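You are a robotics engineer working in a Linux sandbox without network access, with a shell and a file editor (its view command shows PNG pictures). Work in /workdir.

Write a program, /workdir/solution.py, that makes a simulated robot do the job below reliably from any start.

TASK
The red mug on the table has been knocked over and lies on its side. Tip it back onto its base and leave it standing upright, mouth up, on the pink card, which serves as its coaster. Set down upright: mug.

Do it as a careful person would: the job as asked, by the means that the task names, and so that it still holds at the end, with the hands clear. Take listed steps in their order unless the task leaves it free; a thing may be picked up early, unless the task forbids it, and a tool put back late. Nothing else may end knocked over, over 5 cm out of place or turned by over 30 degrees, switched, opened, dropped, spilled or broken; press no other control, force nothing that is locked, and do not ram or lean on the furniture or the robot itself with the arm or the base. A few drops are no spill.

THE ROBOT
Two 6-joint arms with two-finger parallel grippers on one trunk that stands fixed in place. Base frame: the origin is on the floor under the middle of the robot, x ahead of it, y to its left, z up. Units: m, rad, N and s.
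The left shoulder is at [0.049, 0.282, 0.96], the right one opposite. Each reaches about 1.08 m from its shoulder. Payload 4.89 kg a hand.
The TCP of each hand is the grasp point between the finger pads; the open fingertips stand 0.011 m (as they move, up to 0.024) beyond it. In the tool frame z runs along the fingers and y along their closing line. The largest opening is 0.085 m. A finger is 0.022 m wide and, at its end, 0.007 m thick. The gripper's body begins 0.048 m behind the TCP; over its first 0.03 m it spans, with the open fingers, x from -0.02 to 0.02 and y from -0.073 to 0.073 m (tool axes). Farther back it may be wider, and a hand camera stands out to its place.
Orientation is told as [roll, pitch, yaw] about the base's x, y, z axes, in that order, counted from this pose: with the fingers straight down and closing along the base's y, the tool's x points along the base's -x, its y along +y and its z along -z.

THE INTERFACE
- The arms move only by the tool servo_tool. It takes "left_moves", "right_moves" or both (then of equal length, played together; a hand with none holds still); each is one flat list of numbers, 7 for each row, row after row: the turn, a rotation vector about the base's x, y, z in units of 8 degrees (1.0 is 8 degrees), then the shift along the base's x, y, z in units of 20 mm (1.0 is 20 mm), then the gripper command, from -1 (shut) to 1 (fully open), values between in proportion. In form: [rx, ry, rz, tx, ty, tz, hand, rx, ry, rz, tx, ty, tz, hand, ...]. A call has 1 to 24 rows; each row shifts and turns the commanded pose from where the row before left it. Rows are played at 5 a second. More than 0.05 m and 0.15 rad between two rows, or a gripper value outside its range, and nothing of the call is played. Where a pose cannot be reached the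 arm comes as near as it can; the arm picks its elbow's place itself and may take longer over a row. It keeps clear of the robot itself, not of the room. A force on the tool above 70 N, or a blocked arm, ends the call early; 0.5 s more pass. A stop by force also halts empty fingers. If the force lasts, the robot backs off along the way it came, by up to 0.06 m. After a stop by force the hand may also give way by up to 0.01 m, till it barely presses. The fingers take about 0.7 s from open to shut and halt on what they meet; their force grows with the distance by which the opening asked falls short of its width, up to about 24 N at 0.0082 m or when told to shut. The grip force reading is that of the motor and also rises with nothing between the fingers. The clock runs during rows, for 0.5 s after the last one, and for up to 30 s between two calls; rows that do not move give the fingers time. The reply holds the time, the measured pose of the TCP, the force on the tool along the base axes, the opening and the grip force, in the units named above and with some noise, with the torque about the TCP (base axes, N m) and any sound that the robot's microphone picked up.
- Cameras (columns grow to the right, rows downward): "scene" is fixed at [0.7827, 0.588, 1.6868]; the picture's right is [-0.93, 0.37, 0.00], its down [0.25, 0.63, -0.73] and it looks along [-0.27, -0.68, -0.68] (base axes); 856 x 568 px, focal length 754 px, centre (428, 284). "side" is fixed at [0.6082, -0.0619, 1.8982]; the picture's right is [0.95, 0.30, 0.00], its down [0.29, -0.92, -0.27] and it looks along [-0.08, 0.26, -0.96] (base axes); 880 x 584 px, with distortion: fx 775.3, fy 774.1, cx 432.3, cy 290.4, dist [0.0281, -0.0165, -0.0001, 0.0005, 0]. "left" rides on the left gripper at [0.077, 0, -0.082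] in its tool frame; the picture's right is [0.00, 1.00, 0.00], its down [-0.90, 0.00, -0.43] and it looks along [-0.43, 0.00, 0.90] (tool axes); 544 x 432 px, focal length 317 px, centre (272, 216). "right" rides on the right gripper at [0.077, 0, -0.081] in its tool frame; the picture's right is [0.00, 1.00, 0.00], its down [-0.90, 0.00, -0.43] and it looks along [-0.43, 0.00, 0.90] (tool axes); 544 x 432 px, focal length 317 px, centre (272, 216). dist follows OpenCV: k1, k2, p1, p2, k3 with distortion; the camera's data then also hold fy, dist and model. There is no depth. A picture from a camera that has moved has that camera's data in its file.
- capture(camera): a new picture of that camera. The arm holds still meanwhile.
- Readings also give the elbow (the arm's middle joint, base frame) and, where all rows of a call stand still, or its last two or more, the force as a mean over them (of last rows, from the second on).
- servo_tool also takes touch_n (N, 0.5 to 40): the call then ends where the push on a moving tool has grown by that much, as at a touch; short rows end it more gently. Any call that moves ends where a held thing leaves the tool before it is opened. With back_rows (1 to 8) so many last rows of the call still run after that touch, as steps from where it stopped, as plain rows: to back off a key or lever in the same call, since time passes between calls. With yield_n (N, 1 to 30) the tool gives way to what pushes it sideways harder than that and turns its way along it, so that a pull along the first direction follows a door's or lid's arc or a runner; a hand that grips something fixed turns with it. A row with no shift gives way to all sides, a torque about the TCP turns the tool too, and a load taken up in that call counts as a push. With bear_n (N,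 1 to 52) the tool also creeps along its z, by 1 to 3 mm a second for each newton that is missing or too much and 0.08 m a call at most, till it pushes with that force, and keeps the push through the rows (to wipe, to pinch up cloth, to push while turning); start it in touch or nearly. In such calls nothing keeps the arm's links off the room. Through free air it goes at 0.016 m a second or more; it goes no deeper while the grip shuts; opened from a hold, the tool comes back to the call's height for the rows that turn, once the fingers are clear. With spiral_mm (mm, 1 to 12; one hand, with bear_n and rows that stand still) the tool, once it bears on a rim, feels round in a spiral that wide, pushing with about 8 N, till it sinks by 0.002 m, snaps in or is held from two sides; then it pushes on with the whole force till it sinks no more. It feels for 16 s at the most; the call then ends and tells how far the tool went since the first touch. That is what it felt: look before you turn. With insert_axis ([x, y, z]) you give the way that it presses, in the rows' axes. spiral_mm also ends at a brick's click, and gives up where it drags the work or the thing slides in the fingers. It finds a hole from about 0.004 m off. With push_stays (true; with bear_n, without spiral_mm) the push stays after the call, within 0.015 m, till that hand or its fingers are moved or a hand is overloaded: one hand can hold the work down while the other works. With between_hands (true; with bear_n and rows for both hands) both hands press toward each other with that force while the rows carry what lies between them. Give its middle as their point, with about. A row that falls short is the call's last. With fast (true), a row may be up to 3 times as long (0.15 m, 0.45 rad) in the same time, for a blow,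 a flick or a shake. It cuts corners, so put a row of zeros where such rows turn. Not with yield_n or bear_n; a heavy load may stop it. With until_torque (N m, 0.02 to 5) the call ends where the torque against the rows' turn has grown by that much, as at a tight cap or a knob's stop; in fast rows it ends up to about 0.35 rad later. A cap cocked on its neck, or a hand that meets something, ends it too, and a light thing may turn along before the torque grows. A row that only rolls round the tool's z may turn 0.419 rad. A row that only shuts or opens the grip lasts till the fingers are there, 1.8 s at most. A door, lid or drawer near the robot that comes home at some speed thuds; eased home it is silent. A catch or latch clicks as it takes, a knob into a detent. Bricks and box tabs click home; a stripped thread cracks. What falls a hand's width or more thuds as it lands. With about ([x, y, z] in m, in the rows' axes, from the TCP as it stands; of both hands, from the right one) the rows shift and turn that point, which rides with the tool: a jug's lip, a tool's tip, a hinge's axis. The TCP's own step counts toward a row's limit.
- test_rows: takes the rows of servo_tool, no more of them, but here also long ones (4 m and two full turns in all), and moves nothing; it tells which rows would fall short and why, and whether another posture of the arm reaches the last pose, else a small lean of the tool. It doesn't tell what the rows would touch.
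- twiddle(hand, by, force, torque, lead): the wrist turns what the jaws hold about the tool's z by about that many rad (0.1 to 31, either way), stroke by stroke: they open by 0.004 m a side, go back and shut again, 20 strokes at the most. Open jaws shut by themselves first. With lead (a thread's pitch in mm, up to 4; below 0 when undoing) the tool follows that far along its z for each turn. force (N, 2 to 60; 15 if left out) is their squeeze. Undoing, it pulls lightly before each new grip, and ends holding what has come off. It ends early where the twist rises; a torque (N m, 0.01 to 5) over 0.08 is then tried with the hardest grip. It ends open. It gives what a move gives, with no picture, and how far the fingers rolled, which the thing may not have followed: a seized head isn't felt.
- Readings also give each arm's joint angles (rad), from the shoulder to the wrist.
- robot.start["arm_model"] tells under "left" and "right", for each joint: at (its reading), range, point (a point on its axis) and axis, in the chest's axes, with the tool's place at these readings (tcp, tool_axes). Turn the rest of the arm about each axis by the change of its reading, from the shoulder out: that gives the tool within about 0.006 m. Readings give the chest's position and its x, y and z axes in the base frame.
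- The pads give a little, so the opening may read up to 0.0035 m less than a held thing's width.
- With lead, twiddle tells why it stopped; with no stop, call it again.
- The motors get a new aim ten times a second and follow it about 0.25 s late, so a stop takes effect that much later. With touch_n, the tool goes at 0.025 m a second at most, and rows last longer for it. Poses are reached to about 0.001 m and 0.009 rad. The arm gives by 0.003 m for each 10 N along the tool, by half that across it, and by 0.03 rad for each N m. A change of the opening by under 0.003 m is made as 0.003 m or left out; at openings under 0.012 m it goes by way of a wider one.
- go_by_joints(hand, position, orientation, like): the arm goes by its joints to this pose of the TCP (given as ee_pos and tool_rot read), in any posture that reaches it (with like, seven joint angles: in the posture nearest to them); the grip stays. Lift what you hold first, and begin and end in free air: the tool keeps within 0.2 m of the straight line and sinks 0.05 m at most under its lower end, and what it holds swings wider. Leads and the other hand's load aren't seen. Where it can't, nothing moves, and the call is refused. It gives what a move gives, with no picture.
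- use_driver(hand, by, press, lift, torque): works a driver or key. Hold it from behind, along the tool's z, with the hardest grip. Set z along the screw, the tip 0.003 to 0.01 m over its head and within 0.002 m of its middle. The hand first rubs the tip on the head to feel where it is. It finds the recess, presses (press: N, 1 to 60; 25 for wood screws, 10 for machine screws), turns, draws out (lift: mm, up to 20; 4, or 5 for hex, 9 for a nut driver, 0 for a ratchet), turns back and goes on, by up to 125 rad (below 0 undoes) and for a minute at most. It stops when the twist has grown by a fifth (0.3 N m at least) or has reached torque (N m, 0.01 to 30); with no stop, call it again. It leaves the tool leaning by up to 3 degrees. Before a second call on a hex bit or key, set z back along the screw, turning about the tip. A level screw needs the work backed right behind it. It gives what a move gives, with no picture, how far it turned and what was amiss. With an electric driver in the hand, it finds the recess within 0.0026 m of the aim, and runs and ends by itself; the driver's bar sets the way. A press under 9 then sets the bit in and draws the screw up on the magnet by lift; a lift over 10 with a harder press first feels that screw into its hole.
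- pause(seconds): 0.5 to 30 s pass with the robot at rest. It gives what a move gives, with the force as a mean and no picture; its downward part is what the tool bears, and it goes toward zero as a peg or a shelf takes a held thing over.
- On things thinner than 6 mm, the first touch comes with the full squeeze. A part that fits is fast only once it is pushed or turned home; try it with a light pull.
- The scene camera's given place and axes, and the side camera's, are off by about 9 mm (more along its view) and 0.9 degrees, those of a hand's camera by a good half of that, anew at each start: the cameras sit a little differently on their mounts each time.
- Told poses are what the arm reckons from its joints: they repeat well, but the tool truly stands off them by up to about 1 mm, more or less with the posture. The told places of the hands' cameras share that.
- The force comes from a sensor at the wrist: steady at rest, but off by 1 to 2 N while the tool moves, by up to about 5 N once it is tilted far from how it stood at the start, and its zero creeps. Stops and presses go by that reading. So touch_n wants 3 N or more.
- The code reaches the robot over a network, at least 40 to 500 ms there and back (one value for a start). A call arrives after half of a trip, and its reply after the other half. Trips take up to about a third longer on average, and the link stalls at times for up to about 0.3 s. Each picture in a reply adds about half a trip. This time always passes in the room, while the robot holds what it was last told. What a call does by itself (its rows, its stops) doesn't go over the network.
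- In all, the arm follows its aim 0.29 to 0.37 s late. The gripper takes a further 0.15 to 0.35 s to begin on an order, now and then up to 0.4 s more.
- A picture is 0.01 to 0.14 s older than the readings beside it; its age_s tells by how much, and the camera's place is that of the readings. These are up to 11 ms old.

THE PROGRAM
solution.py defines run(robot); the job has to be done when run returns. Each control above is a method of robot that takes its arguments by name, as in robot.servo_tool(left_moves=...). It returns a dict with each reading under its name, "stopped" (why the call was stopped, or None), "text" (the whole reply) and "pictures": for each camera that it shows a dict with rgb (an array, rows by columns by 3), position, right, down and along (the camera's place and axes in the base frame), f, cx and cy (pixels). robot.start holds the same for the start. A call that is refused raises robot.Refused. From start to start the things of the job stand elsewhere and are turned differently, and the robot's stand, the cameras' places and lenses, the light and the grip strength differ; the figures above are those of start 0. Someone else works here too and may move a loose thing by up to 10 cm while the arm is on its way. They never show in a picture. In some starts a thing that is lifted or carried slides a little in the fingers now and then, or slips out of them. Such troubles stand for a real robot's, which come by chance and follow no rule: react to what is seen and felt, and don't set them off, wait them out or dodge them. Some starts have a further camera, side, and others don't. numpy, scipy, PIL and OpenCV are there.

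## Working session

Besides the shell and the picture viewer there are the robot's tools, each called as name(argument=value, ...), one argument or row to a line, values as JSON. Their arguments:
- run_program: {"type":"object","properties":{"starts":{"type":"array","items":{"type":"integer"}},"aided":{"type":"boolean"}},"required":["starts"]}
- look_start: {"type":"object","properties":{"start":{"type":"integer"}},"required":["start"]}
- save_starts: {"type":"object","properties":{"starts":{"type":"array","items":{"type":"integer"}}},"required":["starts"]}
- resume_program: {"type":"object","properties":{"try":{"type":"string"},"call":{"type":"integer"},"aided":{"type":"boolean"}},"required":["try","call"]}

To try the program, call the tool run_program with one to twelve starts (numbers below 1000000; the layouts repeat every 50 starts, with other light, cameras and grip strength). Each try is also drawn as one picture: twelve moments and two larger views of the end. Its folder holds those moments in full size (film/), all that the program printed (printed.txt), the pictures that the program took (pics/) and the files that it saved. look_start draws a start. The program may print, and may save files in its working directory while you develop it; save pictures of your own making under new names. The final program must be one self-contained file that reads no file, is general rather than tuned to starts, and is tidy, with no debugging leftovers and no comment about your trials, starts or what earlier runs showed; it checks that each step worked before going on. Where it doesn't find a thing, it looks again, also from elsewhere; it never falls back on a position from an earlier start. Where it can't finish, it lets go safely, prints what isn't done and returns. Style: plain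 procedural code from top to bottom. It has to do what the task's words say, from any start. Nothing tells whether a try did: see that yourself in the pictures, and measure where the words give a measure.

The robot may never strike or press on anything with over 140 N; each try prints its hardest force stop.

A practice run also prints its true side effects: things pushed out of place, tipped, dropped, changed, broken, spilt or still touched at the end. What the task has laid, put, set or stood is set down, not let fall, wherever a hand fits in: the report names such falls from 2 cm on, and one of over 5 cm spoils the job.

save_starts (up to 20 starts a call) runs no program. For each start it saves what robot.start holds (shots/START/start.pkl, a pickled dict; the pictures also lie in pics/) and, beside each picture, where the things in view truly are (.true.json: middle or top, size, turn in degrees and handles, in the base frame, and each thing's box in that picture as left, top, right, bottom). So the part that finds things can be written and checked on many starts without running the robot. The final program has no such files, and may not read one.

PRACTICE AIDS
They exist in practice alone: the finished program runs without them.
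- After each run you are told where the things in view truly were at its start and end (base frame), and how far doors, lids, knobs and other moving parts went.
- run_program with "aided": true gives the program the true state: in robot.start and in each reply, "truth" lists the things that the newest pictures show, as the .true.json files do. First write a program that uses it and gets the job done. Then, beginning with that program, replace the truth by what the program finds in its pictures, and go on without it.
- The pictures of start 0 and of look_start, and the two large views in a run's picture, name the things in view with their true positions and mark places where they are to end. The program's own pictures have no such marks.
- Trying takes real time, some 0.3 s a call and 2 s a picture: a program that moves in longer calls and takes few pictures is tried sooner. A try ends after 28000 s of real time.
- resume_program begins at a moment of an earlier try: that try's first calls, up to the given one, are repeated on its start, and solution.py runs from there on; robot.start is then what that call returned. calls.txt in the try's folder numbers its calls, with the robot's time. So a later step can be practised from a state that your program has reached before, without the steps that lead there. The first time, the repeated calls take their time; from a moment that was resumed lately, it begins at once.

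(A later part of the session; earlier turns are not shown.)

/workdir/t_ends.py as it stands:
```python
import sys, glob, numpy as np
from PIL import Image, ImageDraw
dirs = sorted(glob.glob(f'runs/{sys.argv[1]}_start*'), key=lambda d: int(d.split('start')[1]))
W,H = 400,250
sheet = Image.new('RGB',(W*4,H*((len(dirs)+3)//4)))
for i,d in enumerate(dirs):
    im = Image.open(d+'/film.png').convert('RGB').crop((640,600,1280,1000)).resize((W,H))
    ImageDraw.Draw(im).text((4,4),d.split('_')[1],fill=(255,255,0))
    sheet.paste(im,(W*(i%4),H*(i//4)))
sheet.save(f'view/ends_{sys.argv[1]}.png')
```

run_program(
  starts=[1001,2104,3207,4310,5413,6516,7626,8733,9839,10940,12045,13149],
)

```text
start 1001: the program ran to its end; ended at 97 s after 80 calls; force stops 0; side effects: none; picture: runs/022_start1001/film.png
truly, at the start (base frame, m): mug middle [0.748, -0.016, 0.851], turned -73.0 degrees; job card top [0.479, 0.005, 0.822], turned 36.0 degrees; pronged insert middle [0.58, -0.085, 0.856], slid to 0.0 (shut 0.0, open 0.009)
truly, at the end (base frame, m): mug middle [0.46, 0.013, 0.87], turned 149.0 degrees; job card top [0.479, 0.005, 0.822], turned 36.0 degrees; pronged insert middle [0.58, -0.085, 0.856], slid to 0.0 (shut 0.0, open 0.009); leg block middle [0.58, -0.085, 0.835], turned 135.0 degrees; job card middle [0.479, 0.005, 0.821], turned -139.0 degrees; glue bottle middle [0.696, -0.364, 0.907], turned -145.0 degrees
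truly, parts that move: pronged insert slides from 0 (shut) to 9 (open) mm: 0 at the start, 0 to 0 on the way, 0 at the end; third standing dowel slides from 0 (shut) to 12 (open) mm: 0 at the start, 0 to 0 on the way, 0 at the end; second rail bolt slides from 0 (shut) to 6 (open) mm: 0 at the start, 0 to 0 on the way, 0 at the end
Done: the mug stands upright on the card, 3 mm from its middle.

start 2104: the program ran to its end; ended at 104 s after 89 calls; force stops 0; side effects: none; picture: runs/022_start2104/film.png
truly, at the start (base frame, m): mug middle [0.748, 0.055, 0.851], turned -73.0 degrees; job card top [0.39, 0.018, 0.822], turned 76.0 degrees
truly, at the end (base frame, m): mug middle [0.373, 0.023, 0.87], turned 159.0 degrees; job card top [0.39, 0.018, 0.822], turned 76.0 degrees; job card middle [0.39, 0.018, 0.821], turned -99.0 degrees; pronged insert middle [0.58, -0.014, 0.856], slid to 0.0 (shut 0.0, open 0.009); leg block middle [0.58, -0.014, 0.835], turned 135.0 degrees; glue bottle middle [0.696, -0.293, 0.907], turned -145.0 degrees
truly, parts that move: pronged insert slides from 0 (shut) to 9 (open) mm: 0 at the start, 0 to 0 on the way, 0 at the end; third standing dowel slides from 0 (shut) to 12 (open) mm: 0 at the start, 0 to 0 on the way, 0 at the end; second standing dowel slides from 0 (shut) to 12 (open) mm: 0 at the start, 0 to 0 on the way, 0 at the end; second rail bolt slides from 0 (shut) to 6 (open) mm: 0 at the start, 0 to 0 on the way, 0 at the end
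Done: the mug stands upright on the card, 2 mm from its middle.

start 3207: the program ran to its end; ended at 92 s after 74 calls; force stops 0; side effects: none; picture: runs/022_start3207/film.png
truly, at the start (base frame, m): mug middle [0.783, 0.019, 0.851], turned -73.0 degrees; job card top [0.571, 0.204, 0.822], turned 17.0 degrees; pronged insert middle [0.615, -0.05, 0.856], slid to 0.0 (shut 0.0, open 0.009); leg block middle [0.615, -0.05, 0.835], turned 135.0 degrees; job card middle [0.571, 0.204, 0.821], turned -158.0 degrees
truly, at the end (base frame, m): mug middle [0.57, 0.224, 0.87], turned 80.0 degrees; job card top [0.571, 0.204, 0.822], turned 17.0 degrees; pronged insert middle [0.615, -0.05, 0.856], slid to 0.0 (shut 0.0, open 0.009); leg block middle [0.615, -0.05, 0.835], turned 135.0 degrees; job card middle [0.571, 0.204, 0.821], turned -158.0 degrees
truly, parts that move: pronged insert slides from 0 (shut) to 9 (open) mm: 0 at the start, 0 to 0 on the way, 0 at the end; third standing dowel slides from 0 (shut) to 12 (open) mm: 0 at the start, 0 to 0 on the way, 0 at the end; second standing dowel slides from 0 (shut) to 12 (open) mm: 0 at the start, 0 to 0 on the way, 0 at the end; second rail bolt slides from 0 (shut) to 6 (open) mm: 0 at the start, 0 to 0 on the way, 0 at the end; fourth bottom nail slides from 0 (shut) to 12 (open) mm: 0 at the start, 0 to 0 on the way, 0 at the end
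Done: the mug stands upright on the card, 5 mm from its middle.

start 4310: the program ran to its end; ended at 113 s after 83 calls; force stops 0; side effects: none; picture: runs/022_start4310/film.png
truly, at the start (base frame, m): mug middle [0.783, 0.019, 0.851], turned -73.0 degrees; job card top [0.416, 0.109, 0.822], turned 101.0 degrees
truly, at the end (base frame, m): mug middle [0.425, 0.123, 0.87], turned 50.0 degrees; job card top [0.416, 0.109, 0.822], turned 101.0 degrees; job card middle [0.416, 0.109, 0.821], turned -74.0 degrees; pronged insert middle [0.615, -0.05, 0.856], slid to 0.0 (shut 0.0, open 0.009); leg block middle [0.615, -0.05, 0.835], turned 135.0 degrees
truly, parts that move: pronged insert slides from 0 (shut) to 9 (open) mm: 0 at the start, 0 to 0 on the way, 0 at the end; third standing dowel slides from 0 (shut) to 12 (open) mm: 0 at the start, 0 to 0 on the way, 0 at the end; second rail bolt slides from 0 (shut) to 6 (open) mm: 0 at the start, 0 to 0 on the way, 0 at the end; second standing dowel slides from 0 (shut) to 12 (open) mm: 0 at the start, 0 to 0 on the way, 0 at the end
Done: the mug stands upright on the card, 2 mm from its middle.

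start 5413: the program ran to its end; ended at 104 s after 77 calls; force stops 0; side effects: none; picture: runs/022_start5413/film.png
truly, at the start (base frame, m): mug middle [0.783, 0.019, 0.851], turned -73.0 degrees; job card top [0.424, 0.069, 0.822], turned 117.0 degrees
truly, at the end (base frame, m): mug middle [0.434, 0.085, 0.87], turned 50.0 degrees; job card top [0.424, 0.069, 0.822], turned 117.0 degrees; job card middle [0.424, 0.069, 0.821], turned -58.0 degrees; pronged insert middle [0.615, -0.05, 0.856], slid to 0.0 (shut 0.0, open 0.009); leg block middle [0.615, -0.05, 0.835], turned 135.0 degrees
truly, parts that move: pronged insert slides from 0 (shut) to 9 (open) mm: 0 at the start, 0 to 0 on the way, 0 at the end; third standing dowel slides from 0 (shut) to 12 (open) mm: 0 at the start, 0 to 0 on the way, 0 at the end; second rail bolt slides from 0 (shut) to 6 (open) mm: 0 at the start, 0 to 0 on the way, 0 at the end
Done: the mug stands upright on the card, 2 mm from its middle.

start 6516: the program ran to its end; ended at 81 s after 77 calls; force stops 0; side effects: none; picture: runs/022_start6516/film.png
truly, at the start (base frame, m): mug middle [0.748, 0.055, 0.851], turned -73.0 degrees; job card top [0.481, 0.089, 0.822], turned 102.0 degrees; pronged insert middle [0.58, -0.014, 0.856], slid to 0.0 (shut 0.0, open 0.009); leg block middle [0.58, -0.014, 0.835], turned 135.0 degrees; glue bottle middle [0.696, -0.293, 0.907], turned -145.0 degrees; job card middle [0.481, 0.089, 0.821], turned -73.0 degrees
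truly, at the end (base frame, m): mug middle [0.466, 0.097, 0.87], turned 139.0 degrees; job card top [0.481, 0.089, 0.822], turned 102.0 degrees; pronged insert middle [0.58, -0.014, 0.856], slid to 0.0 (shut 0.0, open 0.009); leg block middle [0.58, -0.014, 0.835], turned 135.0 degrees; job card middle [0.481, 0.089, 0.821], turned -73.0 degrees; glue bottle middle [0.696, -0.293, 0.907], turned -145.0 degrees
truly, parts that move: pronged insert slides from 0 (shut) to 9 (open) mm: 0 at the start, 0 to 0 on the way, 0 at the end; third standing dowel slides from 0 (shut) to 12 (open) mm: 0 at the start, 0 to 0 on the way, 0 at the end; second standing dowel slides from 0 (shut) to 12 (open) mm: 0 at the start, 0 to 0 on the way, 0 at the end; second rail bolt slides from 0 (shut) to 6 (open) mm: 0 at the start, 0 to 0 on the way, 0 at the end
Done: the mug stands upright on the card, 4 mm from its middle.

start 7626: the program ran to its end; ended at 99 s after 86 calls; force stops 0; side effects: none; picture: runs/022_start7626/film.png
truly, at the start (base frame, m): mug middle [0.748, -0.016, 0.851], turned -73.0 degrees; job card top [0.335, 0.013, 0.822], turned 167.0 degrees; pronged insert middle [0.58, -0.085, 0.856], slid to 0.0 (shut 0.0, open 0.009); job card middle [0.335, 0.013, 0.821], turned -8.0 degrees
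truly, at the end (base frame, m): mug middle [0.351, 0.025, 0.87], turned 40.0 degrees; job card top [0.335, 0.013, 0.822], turned 167.0 degrees; pronged insert middle [0.58, -0.085, 0.856], slid to 0.0 (shut 0.0, open 0.009); job card middle [0.335, 0.013, 0.821], turned -8.0 degrees; leg block middle [0.58, -0.085, 0.835], turned 135.0 degrees
truly, parts that move: pronged insert slides from 0 (shut) to 9 (open) mm: 0 at the start, 0 to 0 on the way, 0 at the end; third standing dowel slides from 0 (shut) to 12 (open) mm: 0 at the start, 0 to 0 on the way, 0 at the end; second standing dowel slides from 0 (shut) to 12 (open) mm: 0 at the start, 0 to 0 on the way, 0 at the end; second rail bolt slides from 0 (shut) to 6 (open) mm: 0 at the start, 0 to 0 on the way, 0 at the end
Done: the mug stands upright on the card, 1 mm from its middle.

start 8733: the program ran to its end; ended at 108 s after 92 calls; force stops 0; side effects: none; picture: runs/022_start8733/film.png
truly, at the start (base frame, m): mug middle [0.748, -0.016, 0.851], turned -73.0 degrees; job card top [0.384, -0.045, 0.822], turned -99.0 degrees; pronged insert middle [0.58, -0.085, 0.856], slid to 0.0 (shut 0.0, open 0.009); glue bottle middle [0.696, -0.364, 0.907], turned -145.0 degrees; leg block middle [0.58, -0.085, 0.835], turned 135.0 degrees
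truly, at the end (base frame, m): mug middle [0.369, -0.037, 0.87], turned 149.0 degrees; job card top [0.384, -0.045, 0.822], turned -99.0 degrees; job card middle [0.384, -0.045, 0.821], turned 86.0 degrees; pronged insert middle [0.58, -0.085, 0.856], slid to 0.0 (shut 0.0, open 0.009); leg block middle [0.58, -0.085, 0.835], turned 135.0 degrees; glue bottle middle [0.696, -0.364, 0.907], turned -145.0 degrees
truly, parts that move: pronged insert slides from 0 (shut) to 9 (open) mm: 0 at the start, 0 to 0 on the way, 0 at the end; third standing dowel slides from 0 (shut) to 12 (open) mm: 0 at the start, 0 to 0 on the way, 0 at the end; second standing dowel slides from 0 (shut) to 12 (open) mm: 0 at the start, 0 to 0 on the way, 0 at the end; second rail bolt slides from 0 (shut) to 6 (open) mm: 0 at the start, 0 to 0 on the way, 0 at the end
Done: the mug stands upright on the card, 1 mm from its middle.

start 9839: the program ran to its end; ended at 91 s after 95 calls; force stops 0; side effects: none; picture: runs/022_start9839/film.png
truly, at the start (base frame, m): mug middle [0.783, 0.09, 0.851], turned -73.0 degrees; job card top [0.478, 0.013, 0.822], turned -50.0 degrees; glue bottle middle [0.732, -0.258, 0.907], turned -145.0 degrees; pronged insert middle [0.615, 0.021, 0.856], slid to 0.0 (shut 0.0, open 0.009); job card middle [0.478, 0.013, 0.821], turned 135.0 degrees; leg block middle [0.615, 0.021, 0.835], turned 135.0 degrees
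truly, at the end (base frame, m): mug middle [0.46, 0.014, 0.87], turned 169.0 degrees; job card top [0.478, 0.013, 0.822], turned -50.0 degrees; job card middle [0.478, 0.013, 0.821], turned 135.0 degrees; pronged insert middle [0.615, 0.021, 0.856], slid to 0.0 (shut 0.0, open 0.009); leg block middle [0.615, 0.021, 0.835], turned 135.0 degrees; glue bottle middle [0.732, -0.258, 0.907], turned -145.0 degrees
truly, parts that move: pronged insert slides from 0 (shut) to 9 (open) mm: 0 at the start, 0 to 0 on the way, 0 at the end; third standing dowel slides from 0 (shut) to 12 (open) mm: 0 at the start, 0 to 0 on the way, 0 at the end; second standing dowel slides from 0 (shut) to 12 (open) mm: 0 at the start, 0 to 0 on the way, 0 at the end; second rail bolt slides from 0 (shut) to 6 (open) mm: 0 at the start, 0 to 0 on the way, 0 at the end
Done: the mug stands upright on the card, 2 mm from its middle.

start 10940: the program ran to its end; ended at 122 s after 105 calls; force stops 0; side effects: none; picture: runs/022_start10940/film.png
truly, at the start (base frame, m): mug middle [0.748, 0.055, 0.851], turned -73.0 degrees; job card top [0.607, 0.132, 0.822], turned -26.0 degrees; pronged insert middle [0.58, -0.014, 0.856], slid to 0.0 (shut 0.0, open 0.009); glue bottle middle [0.696, -0.293, 0.907], turned -145.0 degrees
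truly, at the end (base frame, m): mug middle [0.588, 0.138, 0.87], turned 159.0 degrees; job card top [0.607, 0.132, 0.822], turned -26.0 degrees; pronged insert middle [0.58, -0.014, 0.856], slid to 0.0 (shut 0.0, open 0.009); leg block middle [0.58, -0.014, 0.835], turned 135.0 degrees; job card middle [0.607, 0.132, 0.821], turned 159.0 degrees; glue bottle middle [0.696, -0.293, 0.907], turned -145.0 degrees
truly, parts that move: pronged insert slides from 0 (shut) to 9 (open) mm: 0 at the start, 0 to 0 on the way, 0 at the end; third standing dowel slides from 0 (shut) to 12 (open) mm: 0 at the start, 0 to 0 on the way, 0 at the end; second standing dowel slides from 0 (shut) to 12 (open) mm: 0 at the start, 0 to 0 on the way, 0 at the end; second rail bolt slides from 0 (shut) to 6 (open) mm: 0 at the start, 0 to 0 on the way, 0 at the end
The mug slipped.
Done: the mug stands upright on the card, 1 mm from its middle.

start 12045: the program ran to its end; ended at 99 s after 98 calls; force stops 0; side effects: none; picture: runs/022_start12045/film.png
truly, at the start (base frame, m): mug middle [0.819, -0.016, 0.851], turned -73.0 degrees; job card top [0.543, -0.148, 0.822], turned 96.0 degrees
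truly, at the end (base frame, m): mug middle [0.526, -0.145, 0.87], turned 166.0 degrees; job card top [0.543, -0.148, 0.822], turned 96.0 degrees; pronged insert middle [0.651, -0.085, 0.856], slid to 0.0 (shut 0.0, open 0.009); leg block middle [0.651, -0.085, 0.835], turned 135.0 degrees; job card middle [0.543, -0.148, 0.821], turned -79.0 degrees; glue bottle middle [0.767, -0.364, 0.907], turned -145.0 degrees
truly, parts that move: pronged insert slides from 0 (shut) to 9 (open) mm: 0 at the start, 0 to 0 on the way, 0 at the end; third standing dowel slides from 0 (shut) to 12 (open) mm: 0 at the start, 0 to 0 on the way, 0 at the end; second standing dowel slides from 0 (shut) to 12 (open) mm: 0 at the start, 0 to 0 on the way, 0 at the end; second rail bolt slides from 0 (shut) to 6 (open) mm: 0 at the start, 0 to 0 on the way, 0 at the end; fourth bottom nail slides from 0 (shut) to 12 (open) mm: 0 at the start, 0 to 0 on the way, 0 at the end
Done: the mug stands upright on the card, 1 mm from its middle.

start 13149: the program ran to its end; ended at 91 s after 80 calls; force stops 0; side effects: none; picture: runs/022_start13149/film.png
truly, at the start (base frame, m): mug middle [0.783, 0.019, 0.851], turned -73.0 degrees; job card top [0.491, 0.15, 0.822], turned -8.0 degrees
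truly, at the end (base frame, m): mug middle [0.487, 0.169, 0.87], turned 99.0 degrees; job card top [0.491, 0.15, 0.822], turned -8.0 degrees; pronged insert middle [0.615, -0.05, 0.856], slid to 0.0 (shut 0.0, open 0.009); leg block middle [0.615, -0.05, 0.835], turned 135.0 degrees; job card middle [0.491, 0.15, 0.821], turned 177.0 degrees
truly, parts that move: pronged insert slides from 0 (shut) to 9 (open) mm: 0 at the start, 0 to 0 on the way, 0 at the end; third standing dowel slides from 0 (shut) to 12 (open) mm: 0 at the start, 0 to 0 on the way, 0 at the end; second standing dowel slides from 0 (shut) to 12 (open) mm: 0 at the start, 0 to 0 on the way, 0 at the end; second rail bolt slides from 0 (shut) to 6 (open) mm: 0 at the start, 0 to 0 on the way, 0 at the end
Done: the mug stands upright on the card, 2 mm from its middle.
```

```bash
cd /workdir && python t_ends.py 022 && python - <<'EOF'
import numpy as np
D={1001:((.46,.013),149,(.479,.005)),2104:((.373,.023),159,(.39,.018)),3207:((.57,.224),80,(.571,.204)),4310:((.425,.123),50,(.416,.109)),5413:((.434,.085),50,(.424,.069)),6516:((.466,.097),139,(.481,.089)),7626:((.351,.025),40,(.335,.013)),8733:((.369,-.037),149,(.384,-.045)),9839:((.46,.014),169,(.478,.013)),10940:((.588,.138),159,(.607,.132)),12045:((.526,-.145),166,(.543,-.148)),13149:((.487,.169),99,(.491,.15))}
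for k,(m,a,c) in D.items():
    a=np.radians(a); print(k, round(1000*np.linalg.norm(np.array(m)-0.0195*np.array([np.cos(a),np.sin(a)])-c),1), end='; ')
EOF
echo; cmp solution.py runs/022_start1001/solution.py && echo same; grep -n "open(\|pickle\|truth\|imwrite\|TODO" solution.py; grep -l "slipped" runs/015_*/printed.txt runs/016_*/printed.txt runs/020_*/printed.txt runs/022_*/printed.txt | wc -l; grep -n "#" solution.py | cut -c1-150
```

```text
1001 3.1; 2104 2.3; 3207 4.5; 4310 3.7; 5413 2.7; 6516 4.8; 7626 1.2; 8733 2.7; 9839 3.0; 10940 1.3; 12045 2.6; 13149 1.0; 
same
11
18:OPEN, HOLD = 1.0, 0.5  # HOLD squeezes the mug with full force but doesn't chase it if it slides
20:# The mug's frame: origin in the middle of its body, z towards the mouth, x towards the handle.
22:MOUTH_RADIUS, BASE_RADIUS = 0.0375, 0.0332  # of the white inside and of the unglazed base
25:HANDLE_DIP = np.radians(27)  # a lying mug rolls until its handle rests on the table
30:# ---------------------------------------------------------------- geometry
104:# ---------------------------------------------------------------- the arms
171:# ---------------------------------------------------------------- moving
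233:# ---------------------------------------------------------------- pictures
338:# ---------------------------------------------------------------- the hand cameras
340:# A finger in the tool frame, with y counted from its pad: its edges (from, to, points), and a hull round it.
387:# ---------------------------------------------------------------- finding the mug and the card
590:    spread = [0.005, 0.001, 0.005, 0.01, 0.05, 0.01]  # between the pads it can only slide and swing
592:    # A rim tilted the other way has the same outline, but shows its red lip on the far side.
600:# ---------------------------------------------------------------- the map of the table
603:MAP_REACHES = (0.0, 0.01, 0.04, 0.07)  # of a fingertip, the mug, the gripper's body and the wrist
650:    for tolerance in (1.5, 1.0, 0.6, 0.4):  # level the table's top
673:# ---------------------------------------------------------------- planning
675:# The open hand as balls in the tool frame: x, y, z, radius.
681:CARRY_HEIGHT = 0.018  # of the mug's underside, so that it falls no farther if it slips
682:APPROACH = 0.08  # the straight stretch on which the open hand comes to the mug and leaves it
683:# Grips that keep the palm clear: slant of the fingers (degrees), how far the TCP lies along and beyond the mug's axis.
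820:# ---------------------------------------------------------------- looking
887:    if share < 0.7 or abs(pose[2, 3] - card[2, 3]) > 0.02:  # a partly hidden card seems to lie below the table
893:# ---------------------------------------------------------------- handling the mug
1010:# ---------------------------------------------------------------- the job
1013:ON_CARD = 0.01  # how far the mug's axis may be from the middle of the card
1020:           "reading": robot.start,  # the newest reply with readings
1023:           "corrections": {hand: np.eye(4) for hand in HANDS},  # of the hand cameras' given poses
1024:           "calibrated": {hand: 0.4 for hand in HANDS},  # the fit that a new correction has to beat
1026:           "misses": []}  # hands and grips that did not get to the mug or its goal
```

View /workdir/view/ends_022.png

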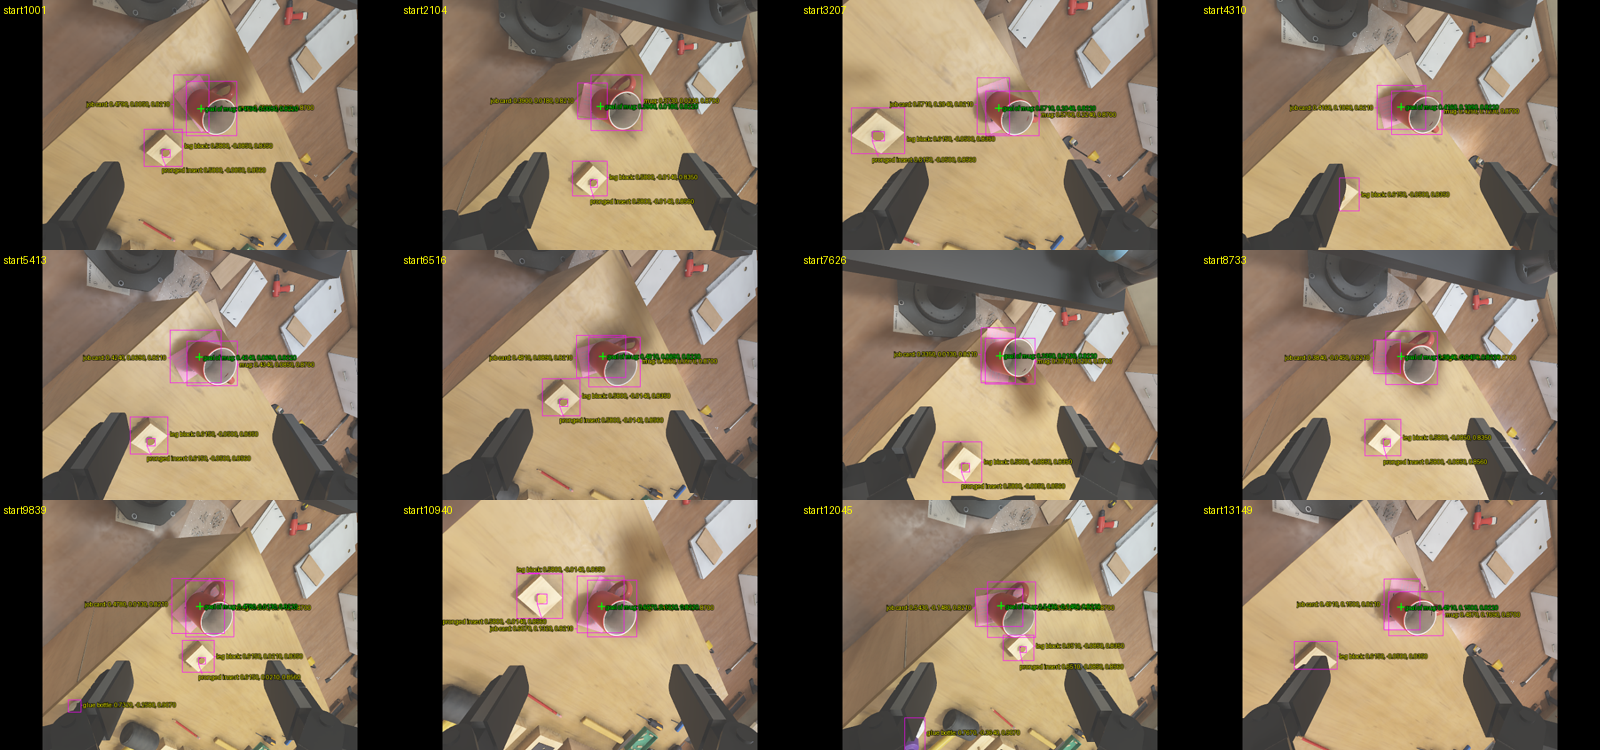

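View /workdir/runs/022_start10940/film.png

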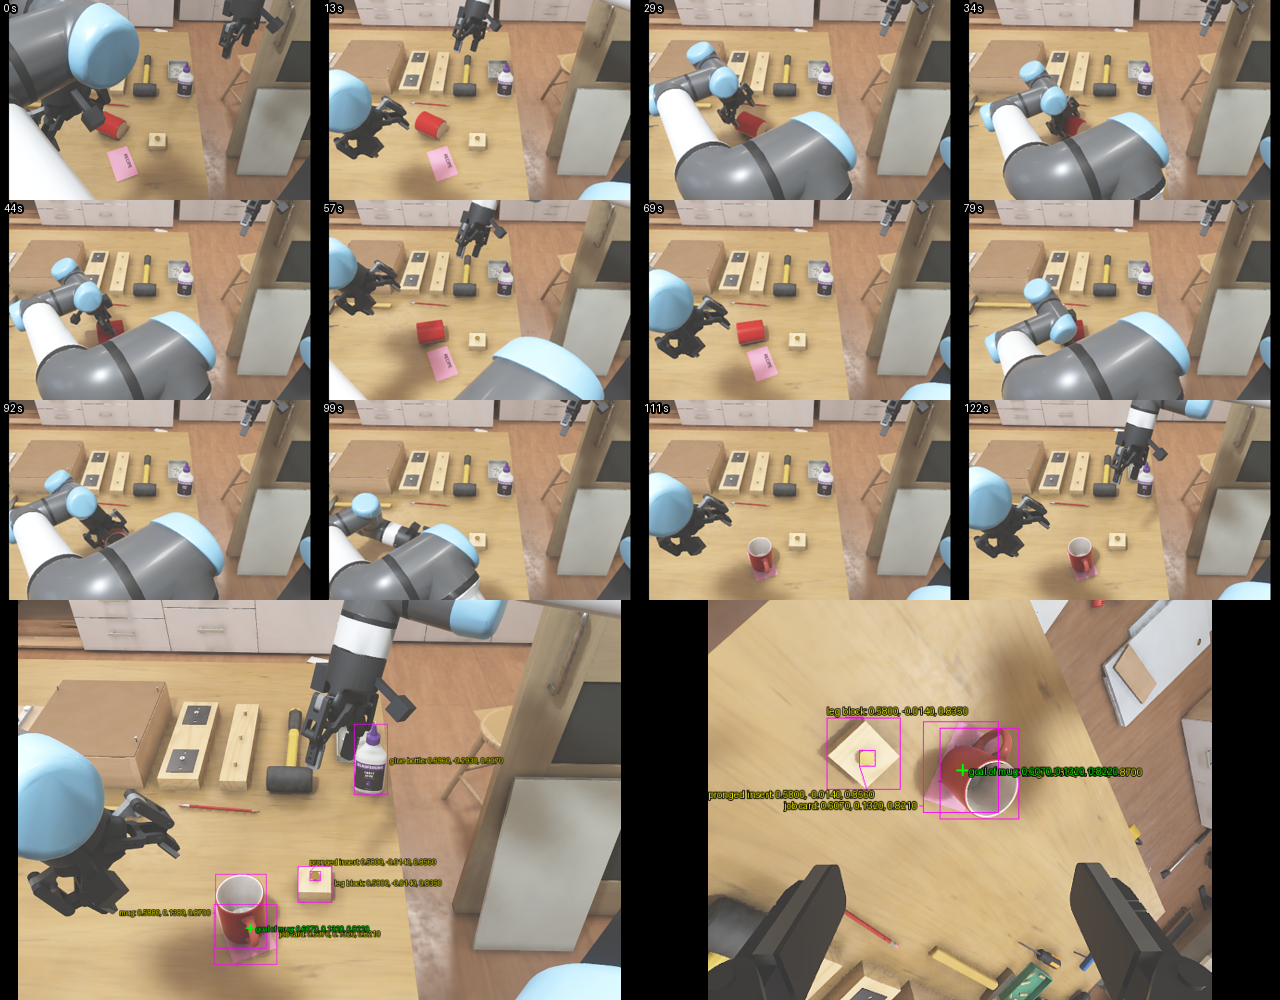

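```bash
cd /workdir && python t_ends.py 016; cat runs/009_start0/printed.txt | tail -5; grep -c "slipped" runs/009_*/printed.txt runs/015_*/printed.txt runs/016_*/printed.txt runs/020_*/printed.txt runs/022_*/printed.txt | grep -v ":0"
```

```text
Done: the mug stands upright on the card, 3 mm from its middle.
runs/015_start23/printed.txt:1
runs/015_start24/printed.txt:1
runs/015_start25/printed.txt:1
runs/015_start26/printed.txt:1
runs/015_start28/printed.txt:1
runs/020_start270/printed.txt:1
runs/020_start371/printed.txt:1
runs/020_start44/printed.txt:2
runs/020_start47/printed.txt:1
runs/020_start48/printed.txt:2
runs/022_start10940/printed.txt:1
```

View /workdir/view/ends_016.png

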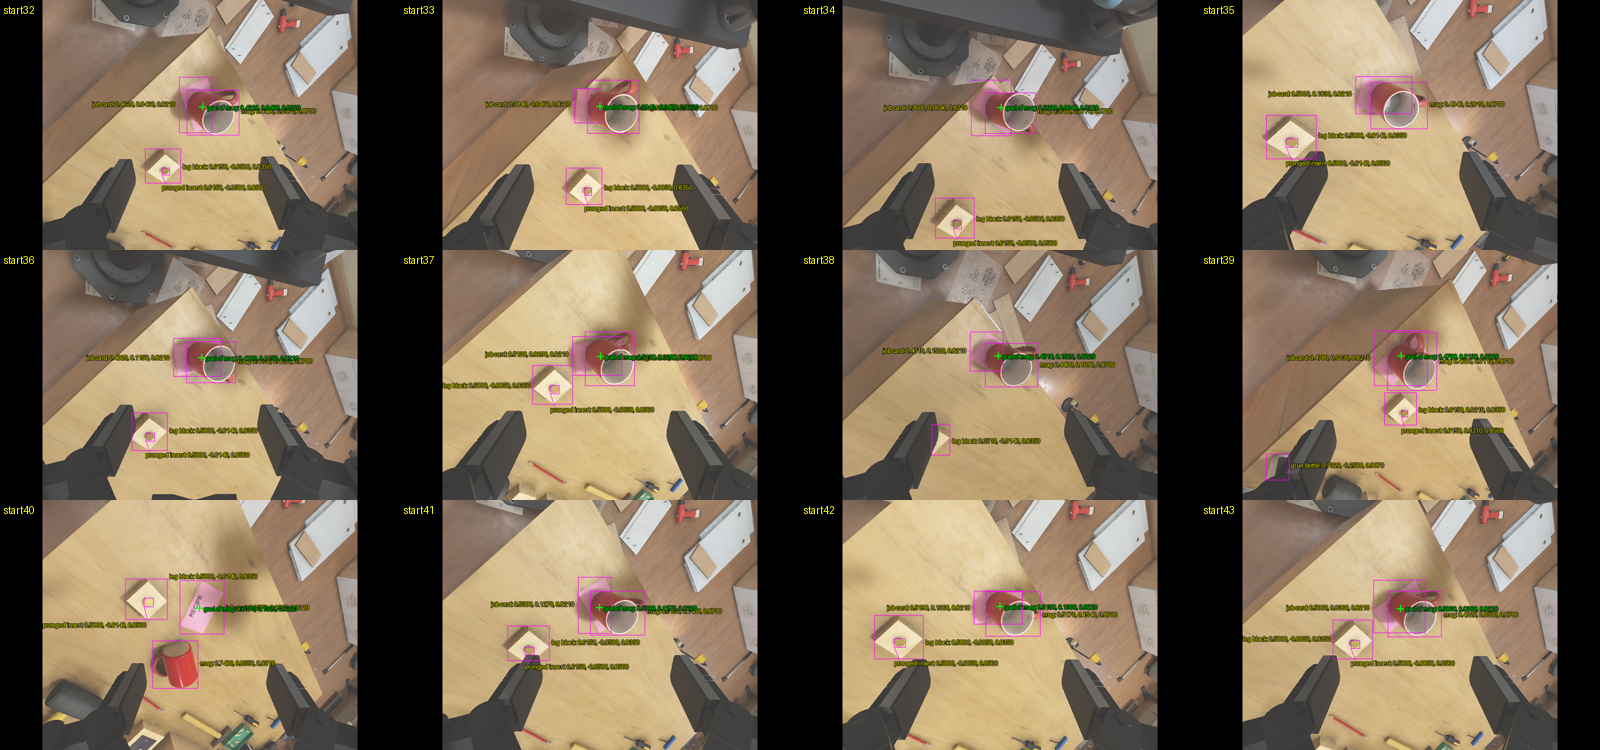

